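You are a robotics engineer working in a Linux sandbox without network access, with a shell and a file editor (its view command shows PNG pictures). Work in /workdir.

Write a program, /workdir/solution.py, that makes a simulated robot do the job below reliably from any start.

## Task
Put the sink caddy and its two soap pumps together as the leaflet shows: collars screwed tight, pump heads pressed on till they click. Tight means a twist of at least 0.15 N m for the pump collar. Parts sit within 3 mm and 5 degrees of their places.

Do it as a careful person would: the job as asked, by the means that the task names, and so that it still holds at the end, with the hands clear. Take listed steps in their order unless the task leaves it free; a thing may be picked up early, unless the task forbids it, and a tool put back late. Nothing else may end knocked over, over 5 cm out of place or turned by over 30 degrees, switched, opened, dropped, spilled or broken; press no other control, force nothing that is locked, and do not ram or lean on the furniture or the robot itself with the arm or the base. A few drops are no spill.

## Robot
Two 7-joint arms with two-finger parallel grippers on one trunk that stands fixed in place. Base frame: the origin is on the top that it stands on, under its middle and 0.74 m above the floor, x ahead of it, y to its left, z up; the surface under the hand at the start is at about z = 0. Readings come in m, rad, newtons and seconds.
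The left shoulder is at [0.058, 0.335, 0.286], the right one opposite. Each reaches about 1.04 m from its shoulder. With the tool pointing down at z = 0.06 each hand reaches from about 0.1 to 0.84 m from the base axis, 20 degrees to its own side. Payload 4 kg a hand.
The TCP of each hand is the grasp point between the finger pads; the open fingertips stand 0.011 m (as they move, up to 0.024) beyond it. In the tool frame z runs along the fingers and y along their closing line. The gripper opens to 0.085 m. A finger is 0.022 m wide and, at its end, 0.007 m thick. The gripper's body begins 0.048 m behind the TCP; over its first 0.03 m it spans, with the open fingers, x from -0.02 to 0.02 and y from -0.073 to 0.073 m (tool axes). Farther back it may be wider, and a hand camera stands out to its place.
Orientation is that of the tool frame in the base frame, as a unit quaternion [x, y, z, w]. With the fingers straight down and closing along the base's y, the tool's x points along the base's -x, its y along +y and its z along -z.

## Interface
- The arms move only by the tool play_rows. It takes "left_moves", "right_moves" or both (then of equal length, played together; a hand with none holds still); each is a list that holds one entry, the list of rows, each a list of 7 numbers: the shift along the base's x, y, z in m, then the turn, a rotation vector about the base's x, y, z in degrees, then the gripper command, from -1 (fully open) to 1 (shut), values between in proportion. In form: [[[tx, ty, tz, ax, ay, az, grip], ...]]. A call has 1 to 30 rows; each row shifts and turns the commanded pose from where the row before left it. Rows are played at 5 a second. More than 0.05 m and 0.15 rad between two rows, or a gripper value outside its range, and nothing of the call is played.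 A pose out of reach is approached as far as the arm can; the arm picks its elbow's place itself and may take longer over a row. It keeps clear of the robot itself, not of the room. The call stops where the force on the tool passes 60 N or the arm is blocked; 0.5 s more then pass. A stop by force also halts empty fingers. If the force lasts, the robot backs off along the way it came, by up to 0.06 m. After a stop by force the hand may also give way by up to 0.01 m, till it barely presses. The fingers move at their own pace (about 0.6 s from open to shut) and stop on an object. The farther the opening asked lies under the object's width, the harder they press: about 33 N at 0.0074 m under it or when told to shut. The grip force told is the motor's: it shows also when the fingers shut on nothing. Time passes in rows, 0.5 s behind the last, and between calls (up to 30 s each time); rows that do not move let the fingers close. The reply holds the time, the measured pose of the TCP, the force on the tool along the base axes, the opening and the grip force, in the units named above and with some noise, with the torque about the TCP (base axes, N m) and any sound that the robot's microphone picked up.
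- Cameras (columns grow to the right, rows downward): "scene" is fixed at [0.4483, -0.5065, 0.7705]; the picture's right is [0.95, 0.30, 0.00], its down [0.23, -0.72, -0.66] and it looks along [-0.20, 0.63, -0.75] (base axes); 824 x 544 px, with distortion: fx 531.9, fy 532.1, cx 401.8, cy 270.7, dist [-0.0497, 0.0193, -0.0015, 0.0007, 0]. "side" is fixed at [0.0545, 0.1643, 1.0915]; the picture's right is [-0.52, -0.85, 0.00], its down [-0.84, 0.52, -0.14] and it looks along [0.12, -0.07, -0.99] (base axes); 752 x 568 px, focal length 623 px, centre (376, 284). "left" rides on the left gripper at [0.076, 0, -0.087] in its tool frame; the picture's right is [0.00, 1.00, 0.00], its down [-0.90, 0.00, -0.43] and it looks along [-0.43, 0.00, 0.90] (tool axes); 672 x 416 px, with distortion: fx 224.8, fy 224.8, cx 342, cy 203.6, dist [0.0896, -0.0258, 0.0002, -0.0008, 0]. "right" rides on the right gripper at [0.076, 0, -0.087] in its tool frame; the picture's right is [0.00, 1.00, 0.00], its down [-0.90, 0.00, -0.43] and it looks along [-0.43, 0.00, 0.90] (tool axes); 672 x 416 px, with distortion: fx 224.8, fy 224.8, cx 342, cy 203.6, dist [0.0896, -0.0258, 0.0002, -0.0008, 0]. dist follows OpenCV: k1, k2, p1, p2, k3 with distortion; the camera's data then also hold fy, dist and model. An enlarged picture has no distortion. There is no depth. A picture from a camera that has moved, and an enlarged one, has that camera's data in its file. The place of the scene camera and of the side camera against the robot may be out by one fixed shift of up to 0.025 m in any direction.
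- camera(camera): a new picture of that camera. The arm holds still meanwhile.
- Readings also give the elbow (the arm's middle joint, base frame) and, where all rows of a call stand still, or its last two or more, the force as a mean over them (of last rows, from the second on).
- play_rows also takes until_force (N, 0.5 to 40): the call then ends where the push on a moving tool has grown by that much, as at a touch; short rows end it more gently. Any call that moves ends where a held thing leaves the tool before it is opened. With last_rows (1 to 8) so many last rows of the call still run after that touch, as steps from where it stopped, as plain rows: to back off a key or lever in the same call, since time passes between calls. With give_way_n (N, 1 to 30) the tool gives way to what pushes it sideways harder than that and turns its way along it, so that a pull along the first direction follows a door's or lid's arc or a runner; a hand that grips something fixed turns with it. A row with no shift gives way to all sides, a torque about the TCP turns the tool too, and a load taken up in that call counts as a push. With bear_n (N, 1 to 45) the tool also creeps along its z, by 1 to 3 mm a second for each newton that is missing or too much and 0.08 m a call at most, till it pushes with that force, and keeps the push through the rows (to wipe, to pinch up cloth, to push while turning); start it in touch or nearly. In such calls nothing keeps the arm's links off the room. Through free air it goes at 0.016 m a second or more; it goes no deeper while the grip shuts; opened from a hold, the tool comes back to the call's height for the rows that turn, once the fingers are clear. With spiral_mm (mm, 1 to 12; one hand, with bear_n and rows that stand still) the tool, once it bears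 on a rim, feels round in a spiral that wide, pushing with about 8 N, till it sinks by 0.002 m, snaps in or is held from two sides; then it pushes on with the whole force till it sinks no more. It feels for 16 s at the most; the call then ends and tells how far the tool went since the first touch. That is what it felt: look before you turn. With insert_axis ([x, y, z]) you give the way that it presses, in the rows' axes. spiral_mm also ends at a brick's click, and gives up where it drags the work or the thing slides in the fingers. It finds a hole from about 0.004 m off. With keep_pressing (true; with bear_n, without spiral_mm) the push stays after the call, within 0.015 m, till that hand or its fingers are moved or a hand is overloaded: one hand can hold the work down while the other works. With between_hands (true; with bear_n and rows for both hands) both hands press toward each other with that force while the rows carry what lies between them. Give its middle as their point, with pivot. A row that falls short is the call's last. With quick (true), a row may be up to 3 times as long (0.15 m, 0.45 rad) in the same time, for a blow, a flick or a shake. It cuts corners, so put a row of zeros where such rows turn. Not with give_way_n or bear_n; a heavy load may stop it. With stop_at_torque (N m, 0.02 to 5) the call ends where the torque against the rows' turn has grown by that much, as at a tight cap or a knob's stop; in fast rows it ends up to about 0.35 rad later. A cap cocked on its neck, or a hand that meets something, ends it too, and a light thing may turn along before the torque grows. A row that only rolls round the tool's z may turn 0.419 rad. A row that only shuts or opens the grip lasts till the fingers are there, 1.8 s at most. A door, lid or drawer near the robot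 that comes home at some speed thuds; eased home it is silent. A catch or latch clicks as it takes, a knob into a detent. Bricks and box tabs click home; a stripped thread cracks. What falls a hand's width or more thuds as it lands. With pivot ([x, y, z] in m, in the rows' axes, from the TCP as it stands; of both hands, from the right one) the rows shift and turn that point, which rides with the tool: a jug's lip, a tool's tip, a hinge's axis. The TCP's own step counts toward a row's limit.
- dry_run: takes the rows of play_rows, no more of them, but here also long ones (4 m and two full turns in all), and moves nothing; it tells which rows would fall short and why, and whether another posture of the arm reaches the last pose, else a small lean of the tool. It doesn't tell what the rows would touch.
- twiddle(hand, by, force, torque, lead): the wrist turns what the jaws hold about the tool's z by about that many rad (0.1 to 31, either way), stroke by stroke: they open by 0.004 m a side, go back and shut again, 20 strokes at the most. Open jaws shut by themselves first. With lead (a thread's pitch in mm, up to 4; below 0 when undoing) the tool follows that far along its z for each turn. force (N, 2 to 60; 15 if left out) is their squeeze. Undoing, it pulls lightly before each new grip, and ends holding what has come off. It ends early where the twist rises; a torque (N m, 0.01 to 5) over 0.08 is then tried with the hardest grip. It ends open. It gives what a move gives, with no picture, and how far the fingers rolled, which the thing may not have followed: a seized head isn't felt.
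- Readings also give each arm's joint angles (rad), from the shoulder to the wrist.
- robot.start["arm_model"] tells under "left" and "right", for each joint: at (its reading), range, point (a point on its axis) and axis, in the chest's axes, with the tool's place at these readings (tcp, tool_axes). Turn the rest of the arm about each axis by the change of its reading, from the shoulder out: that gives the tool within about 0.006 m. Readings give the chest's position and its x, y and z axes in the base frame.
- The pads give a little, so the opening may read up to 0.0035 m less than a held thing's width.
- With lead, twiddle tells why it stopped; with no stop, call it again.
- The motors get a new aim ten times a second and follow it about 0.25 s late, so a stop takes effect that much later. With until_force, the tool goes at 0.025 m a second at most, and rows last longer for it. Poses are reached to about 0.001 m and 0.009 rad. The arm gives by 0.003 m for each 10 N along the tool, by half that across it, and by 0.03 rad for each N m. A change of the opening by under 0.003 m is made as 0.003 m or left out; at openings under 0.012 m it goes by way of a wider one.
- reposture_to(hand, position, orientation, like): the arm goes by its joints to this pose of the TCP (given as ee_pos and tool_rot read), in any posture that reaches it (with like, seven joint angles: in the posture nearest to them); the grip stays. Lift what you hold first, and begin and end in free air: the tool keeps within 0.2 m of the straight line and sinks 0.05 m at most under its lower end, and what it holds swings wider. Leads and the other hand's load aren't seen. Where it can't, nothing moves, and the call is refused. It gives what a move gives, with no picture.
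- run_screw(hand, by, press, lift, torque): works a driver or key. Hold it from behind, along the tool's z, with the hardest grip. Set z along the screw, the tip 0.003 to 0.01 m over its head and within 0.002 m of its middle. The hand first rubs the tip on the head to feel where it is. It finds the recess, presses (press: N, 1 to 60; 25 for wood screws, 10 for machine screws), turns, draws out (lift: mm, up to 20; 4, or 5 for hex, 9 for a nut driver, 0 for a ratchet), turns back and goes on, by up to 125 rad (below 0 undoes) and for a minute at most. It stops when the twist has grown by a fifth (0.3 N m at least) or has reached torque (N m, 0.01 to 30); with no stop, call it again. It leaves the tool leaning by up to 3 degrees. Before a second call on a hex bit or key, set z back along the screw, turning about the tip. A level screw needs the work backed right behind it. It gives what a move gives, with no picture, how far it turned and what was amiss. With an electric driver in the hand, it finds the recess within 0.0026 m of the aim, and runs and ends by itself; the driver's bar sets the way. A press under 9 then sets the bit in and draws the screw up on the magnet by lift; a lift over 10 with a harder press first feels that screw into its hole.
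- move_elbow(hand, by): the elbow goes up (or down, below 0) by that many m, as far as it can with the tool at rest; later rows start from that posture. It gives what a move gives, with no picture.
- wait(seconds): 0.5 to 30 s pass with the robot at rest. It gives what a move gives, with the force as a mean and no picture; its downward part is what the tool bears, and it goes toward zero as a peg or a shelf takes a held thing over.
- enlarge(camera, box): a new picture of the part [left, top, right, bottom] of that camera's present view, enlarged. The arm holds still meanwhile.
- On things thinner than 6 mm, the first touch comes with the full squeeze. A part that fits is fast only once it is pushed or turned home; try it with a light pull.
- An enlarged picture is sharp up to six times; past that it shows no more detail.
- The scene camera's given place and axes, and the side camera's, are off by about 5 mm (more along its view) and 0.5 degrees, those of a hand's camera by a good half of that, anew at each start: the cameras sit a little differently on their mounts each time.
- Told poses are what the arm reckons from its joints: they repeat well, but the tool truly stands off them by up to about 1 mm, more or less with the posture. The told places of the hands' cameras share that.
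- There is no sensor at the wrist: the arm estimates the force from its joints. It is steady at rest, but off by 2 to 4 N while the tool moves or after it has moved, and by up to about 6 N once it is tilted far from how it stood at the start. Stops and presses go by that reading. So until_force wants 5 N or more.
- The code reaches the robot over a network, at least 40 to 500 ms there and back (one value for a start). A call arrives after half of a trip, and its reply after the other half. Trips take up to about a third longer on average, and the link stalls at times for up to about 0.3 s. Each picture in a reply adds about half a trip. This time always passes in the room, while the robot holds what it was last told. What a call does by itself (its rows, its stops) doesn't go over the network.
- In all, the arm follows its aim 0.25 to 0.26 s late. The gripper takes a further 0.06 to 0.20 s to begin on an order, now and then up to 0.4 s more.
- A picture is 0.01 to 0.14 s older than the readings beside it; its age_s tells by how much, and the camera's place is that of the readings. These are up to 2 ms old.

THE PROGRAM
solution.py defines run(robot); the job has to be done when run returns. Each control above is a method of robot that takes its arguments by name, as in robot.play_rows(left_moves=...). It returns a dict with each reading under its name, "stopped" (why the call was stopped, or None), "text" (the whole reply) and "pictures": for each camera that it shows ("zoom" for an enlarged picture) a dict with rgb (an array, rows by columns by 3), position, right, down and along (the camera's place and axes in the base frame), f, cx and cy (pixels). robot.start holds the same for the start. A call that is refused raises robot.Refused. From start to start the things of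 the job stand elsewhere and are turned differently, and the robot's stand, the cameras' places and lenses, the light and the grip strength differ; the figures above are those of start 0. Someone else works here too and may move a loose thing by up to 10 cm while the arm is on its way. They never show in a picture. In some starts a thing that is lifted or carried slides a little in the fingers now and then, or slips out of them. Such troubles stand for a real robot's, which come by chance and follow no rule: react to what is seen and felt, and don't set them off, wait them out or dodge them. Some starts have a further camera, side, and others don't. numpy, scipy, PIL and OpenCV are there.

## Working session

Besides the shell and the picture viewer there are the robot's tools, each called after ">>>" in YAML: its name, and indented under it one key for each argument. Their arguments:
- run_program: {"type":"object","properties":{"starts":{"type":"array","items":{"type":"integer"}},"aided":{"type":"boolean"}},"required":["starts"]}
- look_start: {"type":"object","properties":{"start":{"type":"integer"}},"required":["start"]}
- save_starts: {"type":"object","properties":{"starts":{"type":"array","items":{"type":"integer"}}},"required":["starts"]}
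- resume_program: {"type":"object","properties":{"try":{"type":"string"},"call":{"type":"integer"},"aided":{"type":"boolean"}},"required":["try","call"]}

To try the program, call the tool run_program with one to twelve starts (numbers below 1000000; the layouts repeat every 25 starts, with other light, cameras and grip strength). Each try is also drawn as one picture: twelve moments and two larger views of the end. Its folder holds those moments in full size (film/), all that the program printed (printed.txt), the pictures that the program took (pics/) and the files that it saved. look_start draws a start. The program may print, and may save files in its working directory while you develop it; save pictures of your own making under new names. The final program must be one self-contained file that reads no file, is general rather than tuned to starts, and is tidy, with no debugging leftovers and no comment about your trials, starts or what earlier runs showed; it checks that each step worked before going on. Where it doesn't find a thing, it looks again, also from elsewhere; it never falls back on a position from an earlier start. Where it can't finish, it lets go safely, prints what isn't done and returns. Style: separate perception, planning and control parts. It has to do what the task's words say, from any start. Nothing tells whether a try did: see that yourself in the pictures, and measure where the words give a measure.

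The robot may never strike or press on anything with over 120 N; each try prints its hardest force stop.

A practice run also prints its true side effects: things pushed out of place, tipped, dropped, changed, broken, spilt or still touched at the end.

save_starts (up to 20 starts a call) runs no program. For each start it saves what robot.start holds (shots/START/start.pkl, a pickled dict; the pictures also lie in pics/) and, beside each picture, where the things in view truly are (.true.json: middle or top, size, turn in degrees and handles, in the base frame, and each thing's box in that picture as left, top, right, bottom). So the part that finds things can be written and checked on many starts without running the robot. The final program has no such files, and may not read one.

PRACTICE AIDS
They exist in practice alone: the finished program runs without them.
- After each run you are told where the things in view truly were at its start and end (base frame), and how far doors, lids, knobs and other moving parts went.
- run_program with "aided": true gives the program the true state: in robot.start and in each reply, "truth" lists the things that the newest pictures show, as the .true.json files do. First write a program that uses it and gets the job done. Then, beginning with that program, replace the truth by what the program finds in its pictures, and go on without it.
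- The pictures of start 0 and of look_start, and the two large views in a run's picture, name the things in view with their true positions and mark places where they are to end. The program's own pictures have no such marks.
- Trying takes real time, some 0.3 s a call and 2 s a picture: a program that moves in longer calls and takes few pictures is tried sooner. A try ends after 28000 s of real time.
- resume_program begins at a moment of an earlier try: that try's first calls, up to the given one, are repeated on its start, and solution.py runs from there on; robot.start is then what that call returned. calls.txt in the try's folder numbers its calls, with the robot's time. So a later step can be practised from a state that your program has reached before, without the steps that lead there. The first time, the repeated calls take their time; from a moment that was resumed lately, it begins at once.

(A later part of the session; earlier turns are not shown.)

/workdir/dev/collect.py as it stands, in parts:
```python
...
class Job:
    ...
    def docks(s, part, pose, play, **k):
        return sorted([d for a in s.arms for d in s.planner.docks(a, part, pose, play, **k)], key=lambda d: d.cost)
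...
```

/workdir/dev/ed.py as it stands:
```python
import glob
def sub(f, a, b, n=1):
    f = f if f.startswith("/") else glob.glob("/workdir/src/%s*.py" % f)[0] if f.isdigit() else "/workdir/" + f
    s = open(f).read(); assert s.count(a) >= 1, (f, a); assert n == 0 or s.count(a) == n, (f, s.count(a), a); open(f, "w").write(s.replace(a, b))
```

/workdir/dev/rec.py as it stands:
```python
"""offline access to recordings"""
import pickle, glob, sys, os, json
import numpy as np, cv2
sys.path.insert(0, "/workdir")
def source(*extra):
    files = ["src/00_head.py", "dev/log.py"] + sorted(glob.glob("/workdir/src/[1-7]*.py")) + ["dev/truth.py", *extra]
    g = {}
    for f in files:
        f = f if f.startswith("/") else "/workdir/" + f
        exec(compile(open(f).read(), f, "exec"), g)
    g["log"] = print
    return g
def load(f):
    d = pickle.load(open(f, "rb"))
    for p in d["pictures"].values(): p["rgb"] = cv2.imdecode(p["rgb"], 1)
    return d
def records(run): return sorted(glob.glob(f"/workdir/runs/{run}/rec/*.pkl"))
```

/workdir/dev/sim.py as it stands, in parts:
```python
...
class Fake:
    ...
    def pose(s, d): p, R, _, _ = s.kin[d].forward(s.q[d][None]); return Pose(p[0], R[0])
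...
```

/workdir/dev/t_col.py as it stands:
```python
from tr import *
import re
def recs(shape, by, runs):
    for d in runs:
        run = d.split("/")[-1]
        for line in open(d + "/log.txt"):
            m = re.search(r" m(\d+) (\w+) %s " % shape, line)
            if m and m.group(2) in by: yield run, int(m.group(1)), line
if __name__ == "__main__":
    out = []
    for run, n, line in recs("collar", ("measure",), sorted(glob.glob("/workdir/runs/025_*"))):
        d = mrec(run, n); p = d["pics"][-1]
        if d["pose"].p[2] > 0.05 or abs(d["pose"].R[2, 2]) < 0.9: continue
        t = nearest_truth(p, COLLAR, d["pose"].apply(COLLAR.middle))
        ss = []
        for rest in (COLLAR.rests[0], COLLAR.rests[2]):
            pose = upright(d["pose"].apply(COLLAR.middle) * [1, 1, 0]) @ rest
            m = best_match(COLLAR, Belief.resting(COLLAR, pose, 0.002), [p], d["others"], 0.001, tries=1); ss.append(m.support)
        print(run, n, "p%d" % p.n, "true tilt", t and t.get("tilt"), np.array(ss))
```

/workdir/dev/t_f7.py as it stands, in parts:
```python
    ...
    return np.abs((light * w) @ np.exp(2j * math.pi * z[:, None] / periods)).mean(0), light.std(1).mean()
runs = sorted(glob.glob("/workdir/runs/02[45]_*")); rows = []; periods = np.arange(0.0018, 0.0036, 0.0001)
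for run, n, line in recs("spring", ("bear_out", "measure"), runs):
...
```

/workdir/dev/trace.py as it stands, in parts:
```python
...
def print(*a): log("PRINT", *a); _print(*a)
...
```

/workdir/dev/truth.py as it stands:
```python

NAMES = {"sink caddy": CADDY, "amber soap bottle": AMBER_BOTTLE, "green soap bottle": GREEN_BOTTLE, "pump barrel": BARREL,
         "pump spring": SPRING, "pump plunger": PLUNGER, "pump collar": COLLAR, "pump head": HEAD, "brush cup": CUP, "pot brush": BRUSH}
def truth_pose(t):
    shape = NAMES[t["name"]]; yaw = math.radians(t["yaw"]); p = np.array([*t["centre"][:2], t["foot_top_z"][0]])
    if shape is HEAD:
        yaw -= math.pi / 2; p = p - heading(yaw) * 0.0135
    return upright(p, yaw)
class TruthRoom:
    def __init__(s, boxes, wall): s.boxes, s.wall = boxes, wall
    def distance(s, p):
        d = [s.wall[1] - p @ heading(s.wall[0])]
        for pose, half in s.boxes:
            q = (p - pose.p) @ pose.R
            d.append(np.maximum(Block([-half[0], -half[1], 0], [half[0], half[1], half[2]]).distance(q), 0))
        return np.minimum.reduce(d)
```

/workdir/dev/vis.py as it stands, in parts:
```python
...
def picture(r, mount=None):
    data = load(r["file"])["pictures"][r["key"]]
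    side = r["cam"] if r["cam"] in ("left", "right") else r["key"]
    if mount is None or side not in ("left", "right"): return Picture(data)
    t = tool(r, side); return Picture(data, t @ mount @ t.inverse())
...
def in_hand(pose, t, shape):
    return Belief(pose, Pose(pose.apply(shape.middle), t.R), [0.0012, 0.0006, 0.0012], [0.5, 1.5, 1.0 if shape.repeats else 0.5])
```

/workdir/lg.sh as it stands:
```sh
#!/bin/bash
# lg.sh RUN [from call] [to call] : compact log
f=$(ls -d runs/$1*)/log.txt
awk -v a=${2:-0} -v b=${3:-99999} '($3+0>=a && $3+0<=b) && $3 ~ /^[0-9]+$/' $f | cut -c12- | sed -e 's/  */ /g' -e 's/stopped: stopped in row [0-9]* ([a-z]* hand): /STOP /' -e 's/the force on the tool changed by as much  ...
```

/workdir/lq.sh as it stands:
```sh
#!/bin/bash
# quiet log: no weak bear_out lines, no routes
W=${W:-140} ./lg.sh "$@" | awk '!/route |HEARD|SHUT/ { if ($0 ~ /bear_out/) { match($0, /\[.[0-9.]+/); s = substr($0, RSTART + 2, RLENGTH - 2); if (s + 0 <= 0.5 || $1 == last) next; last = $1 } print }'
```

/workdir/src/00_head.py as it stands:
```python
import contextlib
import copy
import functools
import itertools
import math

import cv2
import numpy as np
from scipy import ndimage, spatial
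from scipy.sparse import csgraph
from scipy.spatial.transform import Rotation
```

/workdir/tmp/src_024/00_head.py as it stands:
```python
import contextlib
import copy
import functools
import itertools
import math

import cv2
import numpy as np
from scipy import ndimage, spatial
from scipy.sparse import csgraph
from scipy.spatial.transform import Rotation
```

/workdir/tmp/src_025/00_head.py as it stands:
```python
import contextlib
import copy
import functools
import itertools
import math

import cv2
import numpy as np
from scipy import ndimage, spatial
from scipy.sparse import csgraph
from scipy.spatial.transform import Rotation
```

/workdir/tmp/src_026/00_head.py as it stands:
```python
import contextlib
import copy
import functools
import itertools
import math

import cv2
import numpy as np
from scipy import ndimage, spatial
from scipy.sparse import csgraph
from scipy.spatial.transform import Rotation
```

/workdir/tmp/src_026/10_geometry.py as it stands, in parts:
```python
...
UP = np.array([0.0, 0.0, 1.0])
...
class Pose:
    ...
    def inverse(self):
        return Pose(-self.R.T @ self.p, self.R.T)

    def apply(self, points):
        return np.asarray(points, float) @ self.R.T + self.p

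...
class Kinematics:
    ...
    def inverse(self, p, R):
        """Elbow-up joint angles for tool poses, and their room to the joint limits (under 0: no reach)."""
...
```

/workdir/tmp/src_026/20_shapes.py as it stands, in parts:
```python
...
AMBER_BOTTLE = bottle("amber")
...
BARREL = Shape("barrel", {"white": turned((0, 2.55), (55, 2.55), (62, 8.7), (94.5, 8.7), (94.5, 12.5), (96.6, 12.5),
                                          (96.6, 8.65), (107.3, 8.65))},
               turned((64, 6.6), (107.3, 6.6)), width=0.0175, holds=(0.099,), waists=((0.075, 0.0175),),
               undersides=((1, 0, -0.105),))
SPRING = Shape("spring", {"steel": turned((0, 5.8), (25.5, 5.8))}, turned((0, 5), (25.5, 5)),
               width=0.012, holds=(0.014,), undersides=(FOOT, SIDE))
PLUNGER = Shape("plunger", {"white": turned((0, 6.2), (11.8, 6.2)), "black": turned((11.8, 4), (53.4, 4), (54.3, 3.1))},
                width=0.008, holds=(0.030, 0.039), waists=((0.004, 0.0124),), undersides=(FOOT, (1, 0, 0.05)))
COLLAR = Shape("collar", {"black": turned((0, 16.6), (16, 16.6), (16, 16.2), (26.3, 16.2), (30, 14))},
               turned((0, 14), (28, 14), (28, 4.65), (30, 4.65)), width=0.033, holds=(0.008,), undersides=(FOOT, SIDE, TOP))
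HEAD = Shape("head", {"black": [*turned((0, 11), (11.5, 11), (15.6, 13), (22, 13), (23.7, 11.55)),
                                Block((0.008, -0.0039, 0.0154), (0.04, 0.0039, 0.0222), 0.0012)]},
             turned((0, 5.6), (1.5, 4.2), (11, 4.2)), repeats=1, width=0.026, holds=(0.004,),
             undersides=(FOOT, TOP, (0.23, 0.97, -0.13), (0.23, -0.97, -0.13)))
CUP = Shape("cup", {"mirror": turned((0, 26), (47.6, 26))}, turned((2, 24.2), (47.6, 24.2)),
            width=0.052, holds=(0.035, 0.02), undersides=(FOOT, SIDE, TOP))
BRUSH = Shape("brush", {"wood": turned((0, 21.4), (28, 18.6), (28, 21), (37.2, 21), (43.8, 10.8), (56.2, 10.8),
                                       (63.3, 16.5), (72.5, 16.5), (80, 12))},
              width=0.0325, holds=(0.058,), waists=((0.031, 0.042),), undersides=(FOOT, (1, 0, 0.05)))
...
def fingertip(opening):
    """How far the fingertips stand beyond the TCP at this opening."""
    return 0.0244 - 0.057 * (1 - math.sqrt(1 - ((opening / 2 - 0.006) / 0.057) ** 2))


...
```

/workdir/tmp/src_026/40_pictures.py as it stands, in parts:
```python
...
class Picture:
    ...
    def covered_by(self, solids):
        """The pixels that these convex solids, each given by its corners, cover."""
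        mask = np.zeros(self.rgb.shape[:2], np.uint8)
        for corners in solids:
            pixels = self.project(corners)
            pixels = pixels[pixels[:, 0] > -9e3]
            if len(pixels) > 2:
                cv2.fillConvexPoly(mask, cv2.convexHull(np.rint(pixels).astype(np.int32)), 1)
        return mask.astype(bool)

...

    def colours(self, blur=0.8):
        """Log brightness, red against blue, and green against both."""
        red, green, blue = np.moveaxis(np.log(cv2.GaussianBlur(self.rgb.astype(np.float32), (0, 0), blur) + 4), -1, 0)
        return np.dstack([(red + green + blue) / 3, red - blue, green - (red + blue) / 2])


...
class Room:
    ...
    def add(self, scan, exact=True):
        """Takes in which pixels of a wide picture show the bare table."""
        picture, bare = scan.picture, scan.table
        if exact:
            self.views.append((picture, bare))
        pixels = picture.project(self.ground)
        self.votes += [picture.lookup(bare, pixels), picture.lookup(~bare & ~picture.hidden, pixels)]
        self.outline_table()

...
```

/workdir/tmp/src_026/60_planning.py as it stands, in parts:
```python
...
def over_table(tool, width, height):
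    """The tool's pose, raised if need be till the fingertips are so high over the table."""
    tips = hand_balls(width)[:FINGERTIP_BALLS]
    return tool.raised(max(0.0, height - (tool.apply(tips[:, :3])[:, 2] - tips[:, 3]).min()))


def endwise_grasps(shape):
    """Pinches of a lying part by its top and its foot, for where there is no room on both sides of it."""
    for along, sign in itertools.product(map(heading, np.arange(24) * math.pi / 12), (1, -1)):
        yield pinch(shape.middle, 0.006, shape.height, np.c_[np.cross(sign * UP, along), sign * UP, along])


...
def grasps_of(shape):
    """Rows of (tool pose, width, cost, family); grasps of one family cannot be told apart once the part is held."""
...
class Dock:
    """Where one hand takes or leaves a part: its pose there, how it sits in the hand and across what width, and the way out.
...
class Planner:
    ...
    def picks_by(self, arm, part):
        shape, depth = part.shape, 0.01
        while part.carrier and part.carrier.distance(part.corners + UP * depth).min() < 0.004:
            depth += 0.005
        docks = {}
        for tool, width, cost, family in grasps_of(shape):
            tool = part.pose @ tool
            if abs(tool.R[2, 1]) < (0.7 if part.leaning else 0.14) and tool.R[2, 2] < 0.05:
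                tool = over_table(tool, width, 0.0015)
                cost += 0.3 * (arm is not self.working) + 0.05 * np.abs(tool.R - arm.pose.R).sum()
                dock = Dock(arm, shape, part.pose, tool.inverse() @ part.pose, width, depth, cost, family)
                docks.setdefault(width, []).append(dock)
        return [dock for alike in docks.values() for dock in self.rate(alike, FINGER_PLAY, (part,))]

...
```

```bash
cd /workdir/dev; cat > t_ovl.py <<'EOF'
from rec import *
G = source(); globals().update({k: v for k, v in G.items() if not k.startswith("__")})
def overlap(shape, in_hand, width):
    x, _, z = in_hand.apply(np.outer(np.arange(0, shape.height, 0.001), UP)).T
    return np.sum((np.abs(x) < 0.011) & (np.abs(z - fingertip(width) + 0.015) < 0.015))
for shape in (AMBER_BOTTLE, BARREL, SPRING, PLUNGER, COLLAR, HEAD, CUP, BRUSH):
    for r, rest in enumerate(shape.rests):
        out = {}
        for tool, width, cost, family in grasps_of(shape):
            tool = rest @ tool
            if abs(tool.R[2, 1]) < 0.14 and tool.R[2, 2] < 0.05:
                t2 = over_table(tool, width, 0.0015); tilt = math.degrees(math.acos(min(1, -tool.R[2, 2])))
                if tilt > 62: continue
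                key = (round(family[0] * 1000), round(abs(math.degrees(family[1])))) if isinstance(family, tuple) else ("o", round(tilt), round(width * 1000))
                out.setdefault(key, set()).add((int(overlap(shape, t2.inverse() @ rest, width)), round(1000 * (t2.p[2] - tool.p[2]))))
        print(shape.name, r, " ".join("%s:%s" % (",".join(map(str, k)), min(v)[0] if min(v)[1] == 0 else "%d(+%d)" % min(v)) for k, v in out.items()))
EOF
python3 t_ovl.py; cd ..; for s in barrel plunger; do for f in runs/02[456]_*/log.txt; do awk -v f=$f -v s=$s '$0 ~ "dock get " s {d=$0; lying=0} $0 ~ "measure " s ".*true tilt [0-9][0-9]" {lying=1} $0 ~ "grip " s { if (lying) print substr(f,6,11), d, "->", $NF }' $f; done; done | sed -e 's/  */ /g' -e 's/\[.*\]//' | cut -c1-100
```

```text
amber bottle 0 60,0:30 60,15:31 60,30:31 60,45:26 60,60:26 48,0:30 48,15:31 48,30:31 48,45:26 48,60:26
amber bottle 1 60,30:31 60,45:26 60,60:26 60,75:23 60,90:22 60,105:23 60,120:26 60,135:27 60,150:31 48,30:31 48,45:26 48,60:26 48,75:23 48,90:22 48,105:23 48,120:26 48,135:27 48,150:31 18,90:22 18,70:23 18,110:23 40,90:21 40,70:23 40,110:23
barrel 0 99,30:5 99,45:6 99,60:8 99,75:7 99,90:9 99,105:7 99,120:8 99,135:11 75,90:22(+1) 75,70:24(+2) 75,110:23(+3)
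spring 0 14,0:11 14,15:9 14,30:8 14,45:9 14,60:11
spring 1 14,30:4(+8) 14,45:2(+8) 14,60:2(+7) 14,75:9(+5) 14,90:11(+4) 14,105:9(+5) 14,120:7(+7) 14,135:6(+8) 14,150:7(+8)
plunger 0 30,0:24 30,15:22 30,30:21 30,45:22 30,60:24 39,0:15 39,15:13 39,30:12 39,45:13 39,60:15
plunger 1 30,45:9(+9) 30,60:10(+8) 30,75:14(+7) 30,90:22(+5) 30,105:17(+6) 30,120:11(+8) 30,135:9(+9) 30,150:10(+9) 39,45:4(+9) 39,60:3(+9) 39,75:7(+7) 39,90:16(+6) 39,105:13(+7) 39,120:9(+8) 39,135:9(+9) 39,150:9(+10) 4,90:15(+1) 4,70:15(+4) 4,110:14(+3) o,3,54:55(+4) o,15,54:55(+5) o,30,54:0(+7) o,45,54:55(+8) o,60,54:55(+9)
collar 0 8,0:21 8,15:19 8,30:18 8,45:19 8,60:21
collar 1 8,30:18 8,45:19 8,60:21 8,75:20 8,90:21 8,105:20 8,120:21 8,135:24 8,150:30 o,0,30:30 o,15,30:30 o,30,30:30 o,45,30:30 o,60,30:30
collar 2 8,120:25(+5) 8,135:27(+5) 8,150:27(+3) 8,180:24
head 0 4,0:19 4,15:17 4,30:16 4,45:17 4,60:19 o,15,53:14 o,30,53:15 o,45,53:17 o,60,53:16
head 1 o,60,22:11 o,45,22:11 o,0,22:13 o,25,22:12
head 2 o,62,24:24(+2) o,47,24:24(+2) o,32,24:24(+1) o,18,24:24 o,8,24:24 o,15,24:24 o,29,24:24 o,44,24:24(+1) o,59,24:24(+2) o,7,22:12 o,22,22:13 o,37,22:11 o,52,22:11 o,53,53:13(+3) o,38,53:16(+2) o,23,53:16(+1) o,8,53:15 o,7,53:15 o,22,53:16(+1)
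head 3 o,59,24:24(+2) o,44,24:24(+1) o,29,24:24 o,15,24:24 o,8,24:24 o,18,24:24 o,32,24:24(+1) o,47,24:24(+2) o,62,24:24(+2) o,7,22:12 o,22,22:13 o,37,22:11 o,52,22:11 o,53,53:13(+3) o,38,53:16(+2) o,23,53:16(+1) o,8,53:15 o,7,53:15 o,22,53:16(+1)
cup 0 35,0:12 35,15:10 35,30:9 35,45:10 35,60:12 20,0:27 20,15:25 20,30:24 20,45:25 20,60:26
cup 1 35,30:9 35,45:10 35,60:12 35,75:11 35,90:13 35,105:11 35,120:12 35,135:15 35,150:22 20,30:24 20,45:25 20,60:26 20,75:23 20,90:21 20,105:23 20,120:26 20,135:27 20,150:31 o,0,48:48 o,15,48:48 o,30,48:48 o,45,48:48 o,60,48:48
cup 2 35,120:25(+15) 35,135:27(+14) 35,150:32(+12) 35,180:30(+5) 20,120:26 20,135:27 20,150:31 20,180:29
brush 0 58,0:21 58,15:19 58,30:18 58,45:19 58,60:21
brush 1 58,45:19 58,60:21 58,75:20 58,90:22 58,105:20 58,120:21 58,135:24 58,150:31 31,90:22 31,70:23 31,110:23
025_start53 712 65 310 477 dock get barrel left  tilt -20 cost 1.5 -> 0.0172
025_start53 748 66 332 506 dock get barrel left  tilt 24 cost 1.3 -> 0.0172
026_start75 745 69 313 441 dock get barrel left  tilt -6 cost 2.6 -> 0.0172
026_start75 793 71 335 475 dock get barrel right  tilt -24 cost 1.1 -> 0.0176
026_start76 672 58 283 397 dock get barrel right  tilt -39 cost 1.5 -> 0.0175
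026_start77 590 51 238 366 dock get barrel right  tilt 25 cost 1.2 -> 0.0181
026_start80 555 50 213 324 dock get barrel left  tilt 9 cost 1.8 -> 0.0175
026_start80 611 58 238 361 dock get barrel left  tilt 40 cost 1.2 -> 0.0182
026_start83 608 64 242 340 dock get barrel left  tilt 9 cost 0.9 -> 0.0175
025_start52 913 69 419 647 dock get plunger left  tilt 63 cost 3.2 -> 0.0080
025_start52 1027 74 466 721 dock get plunger right  tilt 19 cost 2.2 -> 0.0080
025_start52 1804 143 782 1293 dock get plunger right  tilt -45 cost 7.7 -> 0.0540
025_start52 1842 144 805 1333 dock get plunger left  tilt -48 cost 4.0 -> 0.0080
025_start55 807 56 398 564 dock get plunger left  tilt -34 cost 1.2 -> 0.0081
026_start75 1132 95 515 745 dock get plunger left  tilt -11 cost 0.7 -> 0.0080
026_start75 1183 98 537 781 dock get plunger left  tilt 33 cost 1.0 -> 0.0080
026_start80 940 80 396 621 dock get plunger left  tilt -11 cost 1.8 -> 0.0079
026_start80 981 83 421 655 dock get plunger left  tilt 4 cost 0.8 -> 0.0079
026_start81 962 81 462 575 dock get plunger right  tilt 17 cost 0.8 -> 0.0081
```

```bash
cd /workdir/dev; cat > /tmp/e2.py <<'EOF'
import sys; sys.path.insert(0, "/workdir/dev")
from ed import sub
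sub("20", "width=0.012, holds=(0.014,)", "width=0.012, holds=(0.014, 0.006)")
sub("60", '''def endwise_grasps(shape):''', '''def overlap(shape, in_hand, width):
    """The length of a held part's axis that is between the pads."""
    x, _, z = in_hand.apply(np.outer(np.arange(0, shape.height, 0.001), UP)).T
    return 0.001 * np.sum((np.abs(x) < 0.011) & (np.abs(z - fingertip(width) + 0.015) < 0.015))


def endwise_grasps(shape):''')
sub("60", '''                tool = over_table(tool, width, 0.0015)
                cost += 0.3 * (arm is not self.working) + 0.05 * np.abs(tool.R - arm.pose.R).sum()
                dock = Dock(arm, shape, part.pose, tool.inverse() @ part.pose, width, depth, cost, family)
                docks.setdefault(width, []).append(dock)
''', '''                in_hand = over_table(tool, width, 0.0015).inverse() @ part.pose
                cost += 0.3 * (arm is not self.working) + 0.05 * np.abs(tool.R - arm.pose.R).sum()
                if overlap(shape, in_hand, width) > 0.0045:
                    docks.setdefault(width, []).append(Dock(arm, shape, part.pose, in_hand, width, depth, cost, family))
''')
# lighter views
sub("40", '''        mask = np.zeros(self.rgb.shape[:2], np.uint8)
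''', '''        mask = np.zeros(self.hidden.shape, np.uint8)
''')
sub("40", '''    def colours(self, blur=0.8):''', '''    def blank(self):
        """The same view without its colours, which take up much memory."""
        view = copy.copy(self)
        view.rgb = view.smooth = None
        return view

    def colours(self, blur=0.8):''')
sub("40", "self.views.append((picture, bare))", "self.views.append((picture.blank(), bare))")
EOF
python3 /tmp/e2.py; sed -i 's/02\[45\]_\*/026_*/' t_f7.py; python3 t_f7.py | cut -c1-150
```

```text
lying ('026_start75', 161) peak at 2.4 amp 0.243 sd 0.40 angle 58
lying ('026_start75', 166) peak at 2.4 amp 0.184 sd 0.33 angle 63
lying ('026_start75', 167) peak at 2.5 amp 0.114 sd 0.29 angle 44
lying ('026_start77', 132) peak at 2.4 amp 0.118 sd 0.23 angle 73
lying ('026_start77', 137) peak at 2.4 amp 0.234 sd 0.37 angle 62
lying ('026_start77', 138) peak at 2.5 amp 0.117 sd 0.20 angle 42
lying ('026_start77', 139) peak at 2.4 amp 0.090 sd 0.20 angle 65
lying ('026_start77', 145) peak at 2.4 amp 0.072 sd 0.16 angle 79
lying ('026_start77', 151) peak at 2.4 amp 0.234 sd 0.37 angle 86
lying ('026_start77', 161) peak at 2.4 amp 0.081 sd 0.16 angle 78
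lying ('026_start77', 207) peak at 2.4 amp 0.112 sd 0.22 angle 84
lying ('026_start77', 208) peak at 2.4 amp 0.083 sd 0.24 angle 90
lying ('026_start77', 226) peak at 2.3 amp 0.154 sd 0.25 angle 75
lying ('026_start78', 123) peak at 2.4 amp 0.151 sd 0.26 angle 52
lying ('026_start78', 132) peak at 2.4 amp 0.302 sd 0.44 angle 82
lying ('026_start78', 133) peak at 2.4 amp 0.236 sd 0.42 angle 77
lying ('026_start78', 135) peak at 2.4 amp 0.115 sd 0.23 angle 53
lying ('026_start78', 136) peak at 2.5 amp 0.102 sd 0.29 angle 47
lying ('026_start78', 137) peak at 2.8 amp 0.058 sd 0.13 angle 18
lying ('026_start78', 139) peak at 2.4 amp 0.099 sd 0.24 angle 40
lying ('026_start81', 134) peak at 2.4 amp 0.151 sd 0.32 angle 87
lying ('026_start81', 135) peak at 2.4 amp 0.220 sd 0.38 angle 83
lying ('026_start81', 136) peak at 2.5 amp 0.147 sd 0.35 angle 77
lying ('026_start82', 177) peak at 2.4 amp 0.251 sd 0.39 angle 83
lying ('026_start82', 182) peak at 2.4 amp 0.259 sd 0.42 angle 82
lying ('026_start82', 183) peak at 2.4 amp 0.122 sd 0.35 angle 77
lying ('026_start82', 184) peak at 2.4 amp 0.270 sd 0.41 angle 69
lying ('026_start82', 189) peak at 2.3 amp 0.222 sd 0.38 angle 74
lying ('026_start82', 190) peak at 2.4 amp 0.265 sd 0.39 angle 61
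lying ('026_start82', 191) peak at 2.3 amp 0.254 sd 0.38 angle 73
lying ('026_start82', 192) peak at 2.3 amp 0.177 sd 0.32 angle 76
lying ('026_start82', 193) peak at 2.4 amp 0.208 sd 0.38 angle 65
lying ('026_start84', 154) peak at 2.4 amp 0.233 sd 0.35 angle 87
lying ('026_start84', 155) peak at 2.5 amp 0.136 sd 0.27 angle 89
lying ('026_start84', 156) peak at 2.5 amp 0.162 sd 0.34 angle 89
standing [0.001 0.001 0.022 0.034]
F True ('026_start78', 153, np.float64(0.6767718861978739)) amp 0.241 sd 0.37 err 0.006
F True ('026_start78', 155, np.float64(0.5361334997239103)) amp 0.222 sd 0.36 err 0.005
F True ('026_start78', 154, np.float64(0.5811257263424123)) amp 0.215 sd 0.36 err 0.005
F True ('026_start78', 152, np.float64(0.6832410949799087)) amp 0.177 sd 0.31 err 0.006
F False ('026_start78', 140, np.float64(0.367693362867655)) amp 0.139 sd 0.28 err 0.012
F False ('026_start78', 61, np.float64(0.4642677682231357)) amp 0.134 sd 0.31 err 0.007
F False ('026_start81', 50, np.float64(0.34938791734889824)) amp 0.114 sd 0.28 err 0.015
F False ('026_start75', 59, np.float64(0.47421141243516135)) amp 0.099 sd 0.26 err 0.004
F True ('026_start78', 141, np.float64(0.7053669516712369)) amp 0.075 sd 0.25 err 0.006
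F True ('026_start77', 184, np.float64(0.25389629297365873)) amp 0.066 sd 0.40 err 0.996
F True ('026_start79', 207, np.float64(0.32931636077187404)) amp 0.066 sd 0.51 err 0.318
F True ('026_start79', 212, np.float64(0.27888903610158067)) amp 0.055 sd 0.43 err 0.375
197
```

```bash
cd /workdir/dev; cat >> t_f7.py <<'EOF'
print("RATIO true", np.sort([r[2][band].max() / r[3] for r in rows if r[0] and r[1]])[:10])
for r in sorted([r for r in rows if r[0] and r[4] > 0.02 and r[2][band].max() > 0.03], key=lambda r: -r[2][band].max() / r[3])[:8]: print("RATIO F", r[5:8], "amp %.3f ratio %.2f" % (r[2][band].max(), r[2][band].max() / r[3]))
EOF
sed -i 's/026_\*/02[456]_*/' t_f7.py; python3 t_f7.py | grep RATIO; cd ..; W=170 ./lq.sh 026_start77 | awk '/DROP spring/{f=1} f' | grep -v " scan \|sup 0.[45].*REJ" | awk '!/bear_out/ || /err \[ *-?[0-9]\.[0-9]* +-?[0-9]\./' | head -60
```

```text
RATIO true [0.346 0.351 0.353 0.396 0.42  0.421 0.428 0.45  0.461 0.465]
RATIO F ('024_start31', 76, np.float64(0.3205267237479174)) amp 0.063 ratio 0.24
RATIO F ('024_start31', 73, np.float64(0.263403316682977)) amp 0.059 ratio 0.17
RATIO F ('026_start77', 184, np.float64(0.25389629297365873)) amp 0.066 ratio 0.17
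RATIO F ('026_start77', 167, np.float64(0.4010101961825802)) amp 0.052 ratio 0.15
RATIO F ('026_start77', 166, np.float64(0.3544709783814524)) amp 0.050 ratio 0.15
RATIO F ('026_start77', 156, np.float64(0.29431264139063945)) amp 0.034 ratio 0.14
RATIO F ('026_start79', 212, np.float64(0.27888903610158067)) amp 0.055 ratio 0.13
RATIO F ('026_start79', 144, np.float64(0.2752949049943537)) amp 0.041 ratio 0.13
 319 509 DROP spring [ 0.4418 -0.4167 0.1699]
 322 512 TRUTH pump spring [ 0.287 -0.421 0.095] 0
 323 514 PRINT Setback: the spring slipped out of the right hand.
 337 531 verdict spring sup 0.62 tint 1.00 REJECTED
 349 545 m132 bear_out spring sup ['0.94'] change -0.9 -0.8 -0.1 -0.0 -0.0 -10.8 true tilt 90 centre err [ 0.1491 0.1849 -0.302 ]
 349 545 carved 15 (array([1., 0., 0.]), np.float64(0.73))
 349 545 STEP spring for the green bottle
 350 549 dock get cup left [ 0.411 -0.1886 -0.0001] tilt -0 cost 0.4
 356 566 m133 measure cup sup ['0.93'] change -0.3 0.8 -0.3 -0.0 -0.0 0.0 err -0.0 -1.5 -0.4 yaw 0.0 tilt 0.0/0
 359 569 m134 measure cup sup ['0.92', '0.68'] change 0.1 -0.0 -0.1 -0.0 -0.1 -0.0 err -0.1 -1.5 -0.5 yaw 0.0 tilt 0.1/0
 364 578 grip cup 0.0522
 366 581 dock put cup left [ 0.26 -0.2 0. ] tilt -0 cost 0.1
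 369 584 m135 measure_held cup sup ['0.85'] change 0.1 0.0 -0.3 0.1 -0.1 -0.0 err -0.2 -0.8 0.1 yaw 0.0 tilt 0.3/0
 369 584 m136 measure_held cup sup ['0.85'] change -0.3 -0.1 -0.3 0.0 0.5 0.0 err -0.3 -0.9 -0.0 yaw 0.0 tilt 0.4/0
 371 590 STOP touch {'until_force': 6.0} [ 0.2595 -0.2002 0.0559] F [-0.8, 0.0, 1.0]
 375 598 dock get spring left [ 0.4626 -0.1754 0.0057] tilt -46 cost 2.8
 378 610 m137 measure spring sup ['0.89'] change 1.2 -0.0 -0.3 -0.0 -0.3 -0.5 true tilt 90 centre err [ 1.313 -0.0756 -0.6278]
 381 613 m138 measure spring sup ['0.77', '1.04'] change -0.5 -0.0 0.5 -0.0 1.1 0.8 true tilt 90 centre err [ 0.8191 -0.0078 -0.1683]
 391 627 m139 bear_out spring sup ['0.77'] change -3.0 -0.8 -0.1 -0.0 -0.5 -1.7 true tilt 90 centre err [ 0.8284 -1.1928 -0.2877]
 391 627 verdict spring sup 0.77 tint 0.92 REJECTED
 400 636 m145 bear_out spring sup ['0.69'] change -1.2 0.2 0.1 0.0 0.9 -2.1 true tilt 90 centre err [ 0.7747 -1.3491 -0.0686]
 400 636 verdict spring sup 0.69 tint 0.97 REJECTED
 428 666 m161 bear_out spring sup ['0.77'] change -4.4 4.6 0.3 -0.0 -0.1 1.1 true tilt 90 centre err [ 0.4859 -1.1857 0.0868]
 428 666 verdict spring sup 0.77 tint 0.99 REJECTED
 501 765 verdict spring sup 0.68 tint 1.00 REJECTED
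 517 790 m207 bear_out spring sup ['0.52'] change 5.7 0.3 -0.1 -0.0 0.2 3.8 true tilt 90 centre err [ 0.7982 -1.9082 -0.287 ]
 517 790 carved 34 (array([1., 0., 0.]), np.float64(0.73))
 518 798 dock get spring right [ 0.4584 -0.1513 0.0058] tilt 32 cost 2.1
 535 822 m208 bear_out spring sup ['0.52'] change 0.2 -1.3 0.4 0.0 -0.2 19.6 true tilt 90 centre err [-0.702 -0.9666 0.1682]
 543 832 verdict spring sup 0.79 tint 1.00 REJECTED
 563 856 verdict spring sup 0.66 tint 0.74 REJECTED
 565 856 m226 bear_out spring sup ['0.70'] change -0.1 2.0 -0.2 -0.0 0.3 46.3 true tilt 90 centre err [ 0.4354 0.4569 -0.3592]
 565 856 carved 39 (array([1., 0., 0.]), np.float64(0.73))
 566 862 dock get spring left [ 0.443 -0.1785 0.0057] tilt -15 cost 1.1
```

```bash
cd /workdir/dev; cat > /tmp/e3.py <<'EOF'
import sys; sys.path.insert(0, "/workdir/dev")
from ed import sub
sub("45", '''    return np.abs((light - light.mean(1, keepdims=True)) * window @ waves).mean(0).max() > 0.1
''', '''    stripes = np.abs((light - light.mean(1, keepdims=True)) * window @ waves).mean(0).max()
    return stripes > max(0.05, 0.29 * light.std(1).mean())
''')
EOF
python3 /tmp/e3.py; cd ..; W=175 ./lq.sh 026_start78 735 900 | grep -v " scan \|carved\|STEP" | head -90
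```

```text
 735 1545 m297 measure head sup ['0.84'] change 1.2 0.1 -0.3 -0.0 -0.0 1.2 err 0.3 0.3 -0.4 yaw 0.6 tilt 0.0/0
 738 1549 m298 measure head sup ['0.81', '0.82'] change 0.0 0.0 0.1 -0.0 0.0 0.0 err 0.3 0.3 -0.3 yaw 0.7 tilt 0.1/0
 743 1558 grip head 0.0255
 745 1562 dock put head left [0.1211 0.0425 0.1504] tilt -15 cost 1.6
 746 1566 DROP head [ 0.1869 -0.0051 0.1946]
 749 1569 TRUTH pump head [ 0.214 -0.047 0.009] 27
 750 1572 PRINT Setback: the head slipped out of the left hand.
 754 1577 m312 bear_out head sup ['0.58'] change 2.1 -1.7 -0.2 -0.0 0.0 -1.6 true tilt 180 centre err [-13.068 -1.4969 -0.3306]
 755 1592 dock get head right [ 0.2172 -0.0576 0.0001] tilt -0 cost 1.4
 763 1619 m348 measure head sup ['0.31'] change -0.3 1.1 0.2 -0.0 0.0 8.2 true tilt 27 centre err [ 3.026 -9.5337 3.1229]
 766 1623 m349 measure head sup ['0.32', '0.24'] change 0.0 0.3 -0.5 -0.0 -0.0 0.3 true tilt 27 centre err [ 2.9925 -9.2747 2.6678]
 766 1623 m350 measure head sup ['0.25'] change 0.0 0.2 -0.4 -0.0 -0.0 1.1 true tilt 27 centre err [ 3.0035 -9.2996 2.6969]
 766 1623 PRINT Setback: the head is not where it was.
 798 1676 m370 bear_out head sup ['0.59'] change -13.1 -1.4 0.2 0.0 0.0 -18.4 true tilt 27 centre err [ 3.5463 -10.489 3.0138]
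 799 1689 dock get head right [ 0.2174 -0.0576 0.0001] tilt 0 cost 1.7
 802 1694 m419 measure head sup ['0.53'] change 0.4 -0.4 -0.3 -0.0 -0.0 6.8 true tilt 27 centre err [ 3.4362 -11.1272 2.6429]
 805 1698 m420 measure head sup ['0.53', '0.55'] change -0.2 0.4 0.7 0.0 0.0 -0.5 true tilt 27 centre err [ 3.1164 -10.8526 3.2975]
 805 1698 m421 measure head sup ['0.57'] change -0.0 0.3 -0.0 -0.0 0.0 1.0 true tilt 27 centre err [ 3.2645 -10.8493 2.6368]
 810 1708 grip head 0.0260
 812 1711 dock put head right [0.1211 0.0425 0.1504] tilt 0 cost 0.9
 817 1720 m422 measure plunger sup ['0.45'] change 1.4 0.9 -0.1 1.4 1.3 -0.0 err 0.5 0.3 2.0 yaw 0.0 tilt 2.1/0
 821 1724 m423 measure_held head sup ['0.37'] change -0.2 -0.1 -0.6 -0.0 -0.1 -0.0 true tilt 26 centre err [-6.0043 7.8756 4.1207]
 821 1724 m424 measure_held head sup ['0.49'] change 0.2 0.0 -2.9 -0.0 -3.6 -1.8 true tilt 26 centre err [-5.8412 7.5615 6.3909]
 825 1732 STOP touch {'until_force': 6.0} [0.1235 0.0437 0.1893] F [1.0, 1.8, 4.2]
 825 1732 lower (0.02, 0.0) {'step': 0.002} left 13.9
 830 1738 m425 measure plunger sup ['0.43'] change -1.5 0.0 0.0 -0.2 2.4 0.0 err -0.6 0.4 2.0 yaw 0.0 tilt 4.5/0
 834 1742 m426 measure_held head sup ['0.50'] change 0.1 0.0 -0.1 0.0 -0.1 -0.1 true tilt 22 centre err [-6.2093 8.4553 5.0233]
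 834 1742 m427 measure_held head sup ['0.50'] change -0.1 0.1 -0.1 0.0 -0.5 -0.1 true tilt 22 centre err [-6.2943 8.5247 4.9745]
 838 1750 STOP touch {'until_force': 6.0} [0.1227 0.0431 0.1891] F [2.2, 0.1, 2.8]
 838 1750 lower (0.02, 0.0) {'step': 0.002} left 13.8
 843 1756 m428 measure plunger sup ['0.42'] change -2.2 0.3 -0.1 0.7 2.7 -0.0 err -1.0 2.1 1.9 yaw 0.0 tilt 7.3/0
 847 1759 m429 measure_held head sup ['0.49'] change 0.0 0.0 -0.1 -0.0 -0.1 -0.1 true tilt 22 centre err [-6.0502 8.5093 5.1941]
 847 1759 m430 measure_held head sup ['0.49'] change -0.1 0.0 0.0 0.0 -0.5 -0.1 true tilt 22 centre err [-6.1262 8.6015 5.1129]
 851 1768 STOP touch {'until_force': 6.0} [0.124 0.0439 0.1887] F [-0.3, 2.6, 2.3]
 851 1768 lower (0.02, 0.0) {'step': 0.002} left 13.8
 856 1773 m431 measure plunger sup ['0.48'] change 1.3 0.2 -0.1 0.9 -2.6 -0.0 err 0.0 1.3 1.8 yaw 0.0 tilt 4.7/0
 860 1777 m432 measure_held head sup ['0.49'] change 0.0 0.0 -0.0 -0.0 -0.1 -0.0 true tilt 22 centre err [-5.8365 8.6804 5.7171]
 860 1777 m433 measure_held head sup ['0.49'] change -0.2 0.0 0.1 -0.0 -0.4 -0.0 true tilt 22 centre err [-5.9191 8.7791 5.6187]
 864 1786 STOP touch {'until_force': 6.0} [0.1213 0.046 0.1897] F [1.2, 0.7, 3.5]
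 864 1786 lower (0.02, 0.0) {'step': 0.002} left 14.7
 869 1791 m434 measure plunger sup ['0.52'] change -0.0 0.1 -0.2 0.3 -0.5 -0.0 err 0.2 1.4 1.6 yaw 0.0 tilt 4.2/0
 873 1795 m435 measure_held head sup ['0.49'] change -0.0 -0.0 0.0 -0.0 -0.0 0.0 true tilt 22 centre err [-6.2099 8.5251 5.2041]
 873 1795 m436 measure_held head sup ['0.49'] change 0.8 -0.0 -0.9 -0.0 -2.8 -0.1 true tilt 22 centre err [-5.6223 7.8208 6.191 ]
 877 1803 STOP touch {'until_force': 6.0} [0.1237 0.0429 0.1882] F [2.5, 2.2, 4.0]
 877 1803 lower (0.02, 0.0) {'step': 0.002} left 13.4
 882 1809 m437 measure plunger sup ['0.51'] change 0.1 -0.4 -0.1 -0.4 0.6 0.0 err -0.1 1.1 1.5 yaw 0.0 tilt 4.8/0
 886 1812 m438 measure_held head sup ['0.50'] change -0.0 0.0 -0.0 -0.0 -0.1 -0.0 true tilt 22 centre err [-6.6527 8.7253 5.4124]
 886 1812 m439 measure_held head sup ['0.49'] change -0.2 0.0 0.1 -0.0 -0.4 -0.0 true tilt 22 centre err [-6.7374 8.8262 5.2935]
 890 1821 STOP touch {'until_force': 6.0} [0.1198 0.0474 0.1899] F [0.4, 0.6, 2.7]
 890 1821 lower (0.02, 0.0) {'step': 0.002} left 15.3
 892 1824 dock put head right [ 0.2 -0.11 0. ] tilt 4 cost 2.0
 893 1830 STOP the held thing left the tool; the commanded pose is now th {} [ 0.1986 -0.0902 0.1689] F [1.3, 0.3, 0.2]
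 893 1830 PRINT Setback: the head slipped out of the right hand.
 894 1833 FAILED head for the amber bottle
 895 1836 dock get cup left [0.29 0.58 0. ] tilt -15 cost 0.8
```

```bash
cd /workdir; cat runs/02[56]_*/log.txt | grep -E "bear_out|measure " | grep "true tilt" | awk '{ for (i=1;i<=NF;i++) if ($i=="tilt") t=$(i+1); s=$7; if (s=="amber"||s=="green") s="bottle"; print s, t}' | sort | uniq -c | awk '{a[$2]=a[$2] " " $3} END {for (k in a) print k, a[k]}'; W=175 ./lq.sh 026_start80 | awk '/DROP head/{f=1} /STEP cup/{exit} f' | grep -v " scan \|carved\|STEP\|lower\|STOP touch" | head -70
```

```text
barrel  147 84
plunger  108 93
cup  180 90 91
spring  180 90
brush  102 73 91
head  180 27 39 82 83
bottle  180 90
collar  180 33 90
 895 1538 DROP head [0.2646 0.1247 0.206 ]
 898 1540 TRUTH pump head [-0.259 0.007 0.012] 0
 899 1542 PRINT Setback: the head slipped out of the right hand.
 924 1570 m312 bear_out head sup ['0.72'] change 1.9 -1.7 -0.6 -1.5 0.4 4.6 true tilt 83 centre err [11.3478 7.0929 2.8727]
 925 1584 dock get head right [-0.2457 0.0102 -0.0002] tilt 15 cost 0.5
 931 1596 m361 measure head sup ['0.79'] change 0.9 -1.5 -0.3 0.0 -0.0 -1.5 err 0.1 -0.9 -0.5 yaw 0.2 tilt 0.0/0
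 934 1598 m362 measure head sup ['0.63', '0.66'] change -0.2 0.1 0.4 -0.0 0.0 0.0 err 0.0 -0.7 -0.1 yaw 0.2 tilt 0.0/0
 939 1606 grip head 0.0257
 941 1609 dock put head right [0.2701 0.1036 0.1486] tilt 15 cost 1.1
 948 1630 m363 measure plunger sup ['0.56'] change -0.8 0.5 -0.0 3.0 0.4 -0.0 err 1.1 -1.2 0.3 yaw 0.0 tilt 3.1/0
 951 1633 m364 measure plunger sup ['0.57', '0.41'] change 0.1 -0.2 0.6 -0.4 -0.1 -0.0 err 1.2 -1.0 0.9 yaw 0.0 tilt 3.0/0
 951 1633 m365 measure plunger sup ['0.50'] change 0.9 0.1 0.1 -0.3 -1.3 0.0 err 0.4 -0.7 0.4 yaw 0.0 tilt 1.8/0
 952 1633 m366 measure_held head sup ['0.62'] change 0.1 0.0 0.2 0.0 0.1 -0.5 err 0.5 -0.2 -0.7 yaw -0.1 tilt 0.3/1
 952 1633 m367 measure_held head sup ['0.61'] change -0.0 0.0 0.3 0.0 0.2 -0.6 err 0.6 -0.3 -0.8 yaw 0.1 tilt 0.4/1
 958 1648 short right [0.2746 0.1038 0.1782] [ 1.042 0.524 0.147 1.63 -0.391 1.023 1.778] {'until_force': 18}
 960 1651 short right [0.2736 0.101 0.1914] [ 1.045 0.506 0.148 1.613 -0.372 1.059 1.752] {}
 964 1654 m368 measure head sup ['0.84'] change 0.5 -0.2 0.4 0.8 -0.0 -0.8 err 0.0 -0.9 0.6 yaw -0.3 tilt 0.8/1
 965 1657 confirm head for the amber bottle [ 0.4596 -0.2489 0.4316] yaw -0.8
 966 1662 dock get head right [0.1398 0.3181 0.0104] tilt -38 cost 4.0
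 969 1673 m369 measure head sup ['0.79'] change -2.8 -0.8 -0.6 -1.1 -0.7 1.2 true tilt 83 centre err [8.9168 8.7169 2.2253]
 972 1676 m370 measure head sup ['0.79', '0.64'] change 0.1 0.0 0.1 0.1 0.0 0.1 true tilt 83 centre err [9.0206 8.6508 2.3653]
 977 1685 grip head 0.0528
 979 1688 dock put head right [0.05 0.16 0. ] tilt 45 cost 1.7
 979 1688 REFUSED reposture_to it found no way there; nothing moved
 980 1689 STOP the held thing left the tool; the commanded pose is now the {} [0.1536 0.2812 0.1664] F [-2.6, 0.0, -0.5]
 980 1689 PRINT Setback: the head slipped out of the right hand.
 984 1694 m371 bear_out head sup ['0.74'] change -2.3 0.8 -0.5 -0.0 0.0 -3.6 err -0.5 -0.2 -0.5 yaw -91.8 tilt 0.0/0
 985 1705 dock get head right [ 0.0997 0.2669 -0.0007] tilt -45 cost 4.1
 989 1709 m420 measure head sup ['0.74'] change 0.4 0.7 -0.1 0.0 0.1 3.7 err -0.4 0.4 -0.8 yaw -116.8 tilt 0.1/0
 992 1712 m421 measure head sup ['0.67', '0.83'] change 0.5 -0.3 0.9 0.1 -0.0 -0.0 err 0.1 -0.0 0.1 yaw -116.8 tilt 0.1/0
 997 1719 grip head 0.0261
 999 1722 dock put head right [0.2 0.25 0. ] tilt -45 cost 2.0
1003 1734 m422 measure_held head sup ['0.19'] change -0.1 -0.0 -0.2 0.0 -0.1 -0.1 true tilt 24 centre err [ -4.6356 -12.3055 2.7625]
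1003 1734 m423 measure_held head sup ['0.62'] change -2.2 -0.2 -2.8 0.0 -0.5 -5.4 true tilt 24 centre err [ -4.7187 -12.9003 6.1145]
1009 1744 dock get head right [0.2 0.25 0. ] tilt 0 cost 0.4
1014 1754 m424 measure head sup ['0.53'] change -3.6 -1.6 -0.1 -0.0 0.0 -7.1 err 0.1 -0.4 -0.1 yaw -72.1 tilt 0.1/0
1017 1757 m425 measure head sup ['0.53', '0.29'] change 0.1 -0.1 0.5 0.0 0.0 -0.0 err 0.3 -0.4 0.3 yaw -72.1 tilt 0.1/0
1017 1757 m426 measure head sup ['0.49'] change 0.0 0.6 -0.2 0.0 0.0 -2.4 err -0.2 0.0 -0.4 yaw -74.5 tilt 0.1/0
1021 1764 PRINT Setback: the fingers met something beside the head.
1023 1766 dock get head right [ 0.1961 0.2488 -0.0004] tilt -0 cost 2.6
1026 1770 m427 measure head sup ['0.35'] change -0.7 -1.4 0.4 -0.0 0.0 -1.7 true tilt 27 centre err [-4.9899 -8.8299 2.8738]
1029 1773 m428 measure head sup ['0.26', '0.31'] change -0.8 0.4 0.0 -0.0 -0.0 -2.7 true tilt 27 centre err [-5.9127 -8.8401 2.9095]
1029 1773 m429 measure head sup ['0.30'] change -0.6 0.8 0.8 0.0 -0.0 -2.8 true tilt 27 centre err [-5.8929 -8.4196 3.7064]
1029 1773 PRINT Setback: the head is not where it was.
1034 1776 m431 bear_out head sup ['0.55'] change 3.0 0.9 -0.3 -0.0 -0.0 0.3 true tilt 27 centre err [-5.4921 -8.6547 2.5155]
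1035 1789 dock get head right [0.1961 0.2471 0.0003] tilt -0 cost 2.0
1038 1792 m480 measure head sup ['0.61'] change -0.0 0.2 -0.3 -0.0 0.0 5.7 true tilt 27 centre err [-4.8881 -8.6463 2.7602]
1041 1795 m481 measure head sup ['0.62', '0.48'] change -0.1 -0.2 -0.6 0.0 -0.0 -0.0 true tilt 27 centre err [-5.0059 -8.8423 2.1575]
1041 1795 m482 measure head sup ['0.48'] change -0.9 -1.1 0.1 0.0 -0.0 -0.5 true tilt 27 centre err [-5.7553 -9.8138 2.8688]
1046 1803 grip head 0.0261
1048 1806 dock put head right [0.3614 0.2251 0.1483] tilt -0 cost 0.8
1053 1814 m483 measure plunger sup ['0.51'] change 1.0 0.2 -0.0 -0.7 0.3 0.0 err -1.0 -0.5 0.0 yaw 0.0 tilt 1.1/0
1057 1817 m484 measure_held head sup ['0.36'] change -0.3 0.0 -0.8 -0.0 -0.0 -0.2 true tilt 26 centre err [-8.6342 7.4325 1.8297]
1057 1817 m485 measure_held head sup ['0.47'] change -0.0 0.0 -4.4 -0.0 -1.9 -2.4 true tilt 26 centre err [-8.4463 7.2927 5.4738]
1066 1828 m486 measure plunger sup ['0.51'] change -0.8 0.3 0.0 0.5 1.1 0.0 err -0.8 -0.0 0.0 yaw 0.0 tilt 2.2/0
1070 1830 m487 measure_held head sup ['0.50'] change 0.0 0.0 -0.0 -0.0 -0.0 -0.1 true tilt 24 centre err [-8.233 7.7211 5.6825]
1070 1830 m488 measure_held head sup ['0.50'] change -0.1 0.0 0.0 -0.0 -0.3 -0.1 true tilt 24 centre err [-8.2963 7.7731 5.6262]
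1079 1841 m489 measure plunger sup ['0.47'] change -0.5 0.1 0.1 0.1 0.4 -0.0 err -1.2 0.3 0.1 yaw 0.0 tilt 2.6/0
1083 1844 m490 measure_held head sup ['0.48'] change -0.0 0.0 -0.0 -0.0 -0.1 0.0 true tilt 24 centre err [-7.8911 7.8363 5.91 ]
1083 1844 m491 measure_held head sup ['0.50'] change -0.1 0.0 0.0 -0.0 -0.4 0.0 true tilt 24 centre err [-7.9666 7.8976 5.8594]
1092 1855 m492 measure plunger sup ['0.53'] change 0.5 0.1 -0.1 -0.2 -1.3 0.0 err -0.7 0.2 0.1 yaw 0.0 tilt 1.3/0
1096 1858 m493 measure_held head sup ['0.49'] change -0.0 0.0 0.0 -0.0 -0.0 -0.0 true tilt 24 centre err [-8.22 6.9643 4.9018]
1096 1858 m494 measure_held head sup ['0.49'] change -0.1 0.0 0.0 -0.0 -0.3 -0.0 true tilt 24 centre err [-8.2877 7.019 4.8607]
1105 1869 m495 measure plunger sup ['0.51'] change 0.2 -0.2 -0.0 -0.1 -0.4 -0.0 err -0.6 -0.1 0.0 yaw 0.0 tilt 0.9/0
1109 1872 m496 measure_held head sup ['0.49'] change -0.0 0.0 -0.0 -0.0 -0.1 0.0 true tilt 24 centre err [-8.8173 7.0871 5.3207]
1109 1872 m497 measure_held head sup ['0.49'] change -0.1 0.0 0.0 -0.0 -0.4 0.0 true tilt 24 centre err [-8.8931 7.1438 5.2676]
1118 1883 m498 measure plunger sup ['0.53'] change -0.4 0.3 0.0 0.3 0.6 -0.0 err -0.9 0.3 0.1 yaw 0.0 tilt 1.6/0
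1122 1885 m499 measure_held head sup ['0.47'] change -0.0 0.0 0.0 -0.0 -0.0 -0.0 true tilt 24 centre err [-8.1016 7.045 4.9057]
1122 1885 m500 measure_held head sup ['0.48'] change 0.1 -0.0 -0.3 -0.0 -1.8 -0.0 true tilt 24 centre err [-7.9538 6.9297 5.1953]
1126 1892 dock put head right [0.2 0.25 0. ] tilt 2 cost 7.8
```

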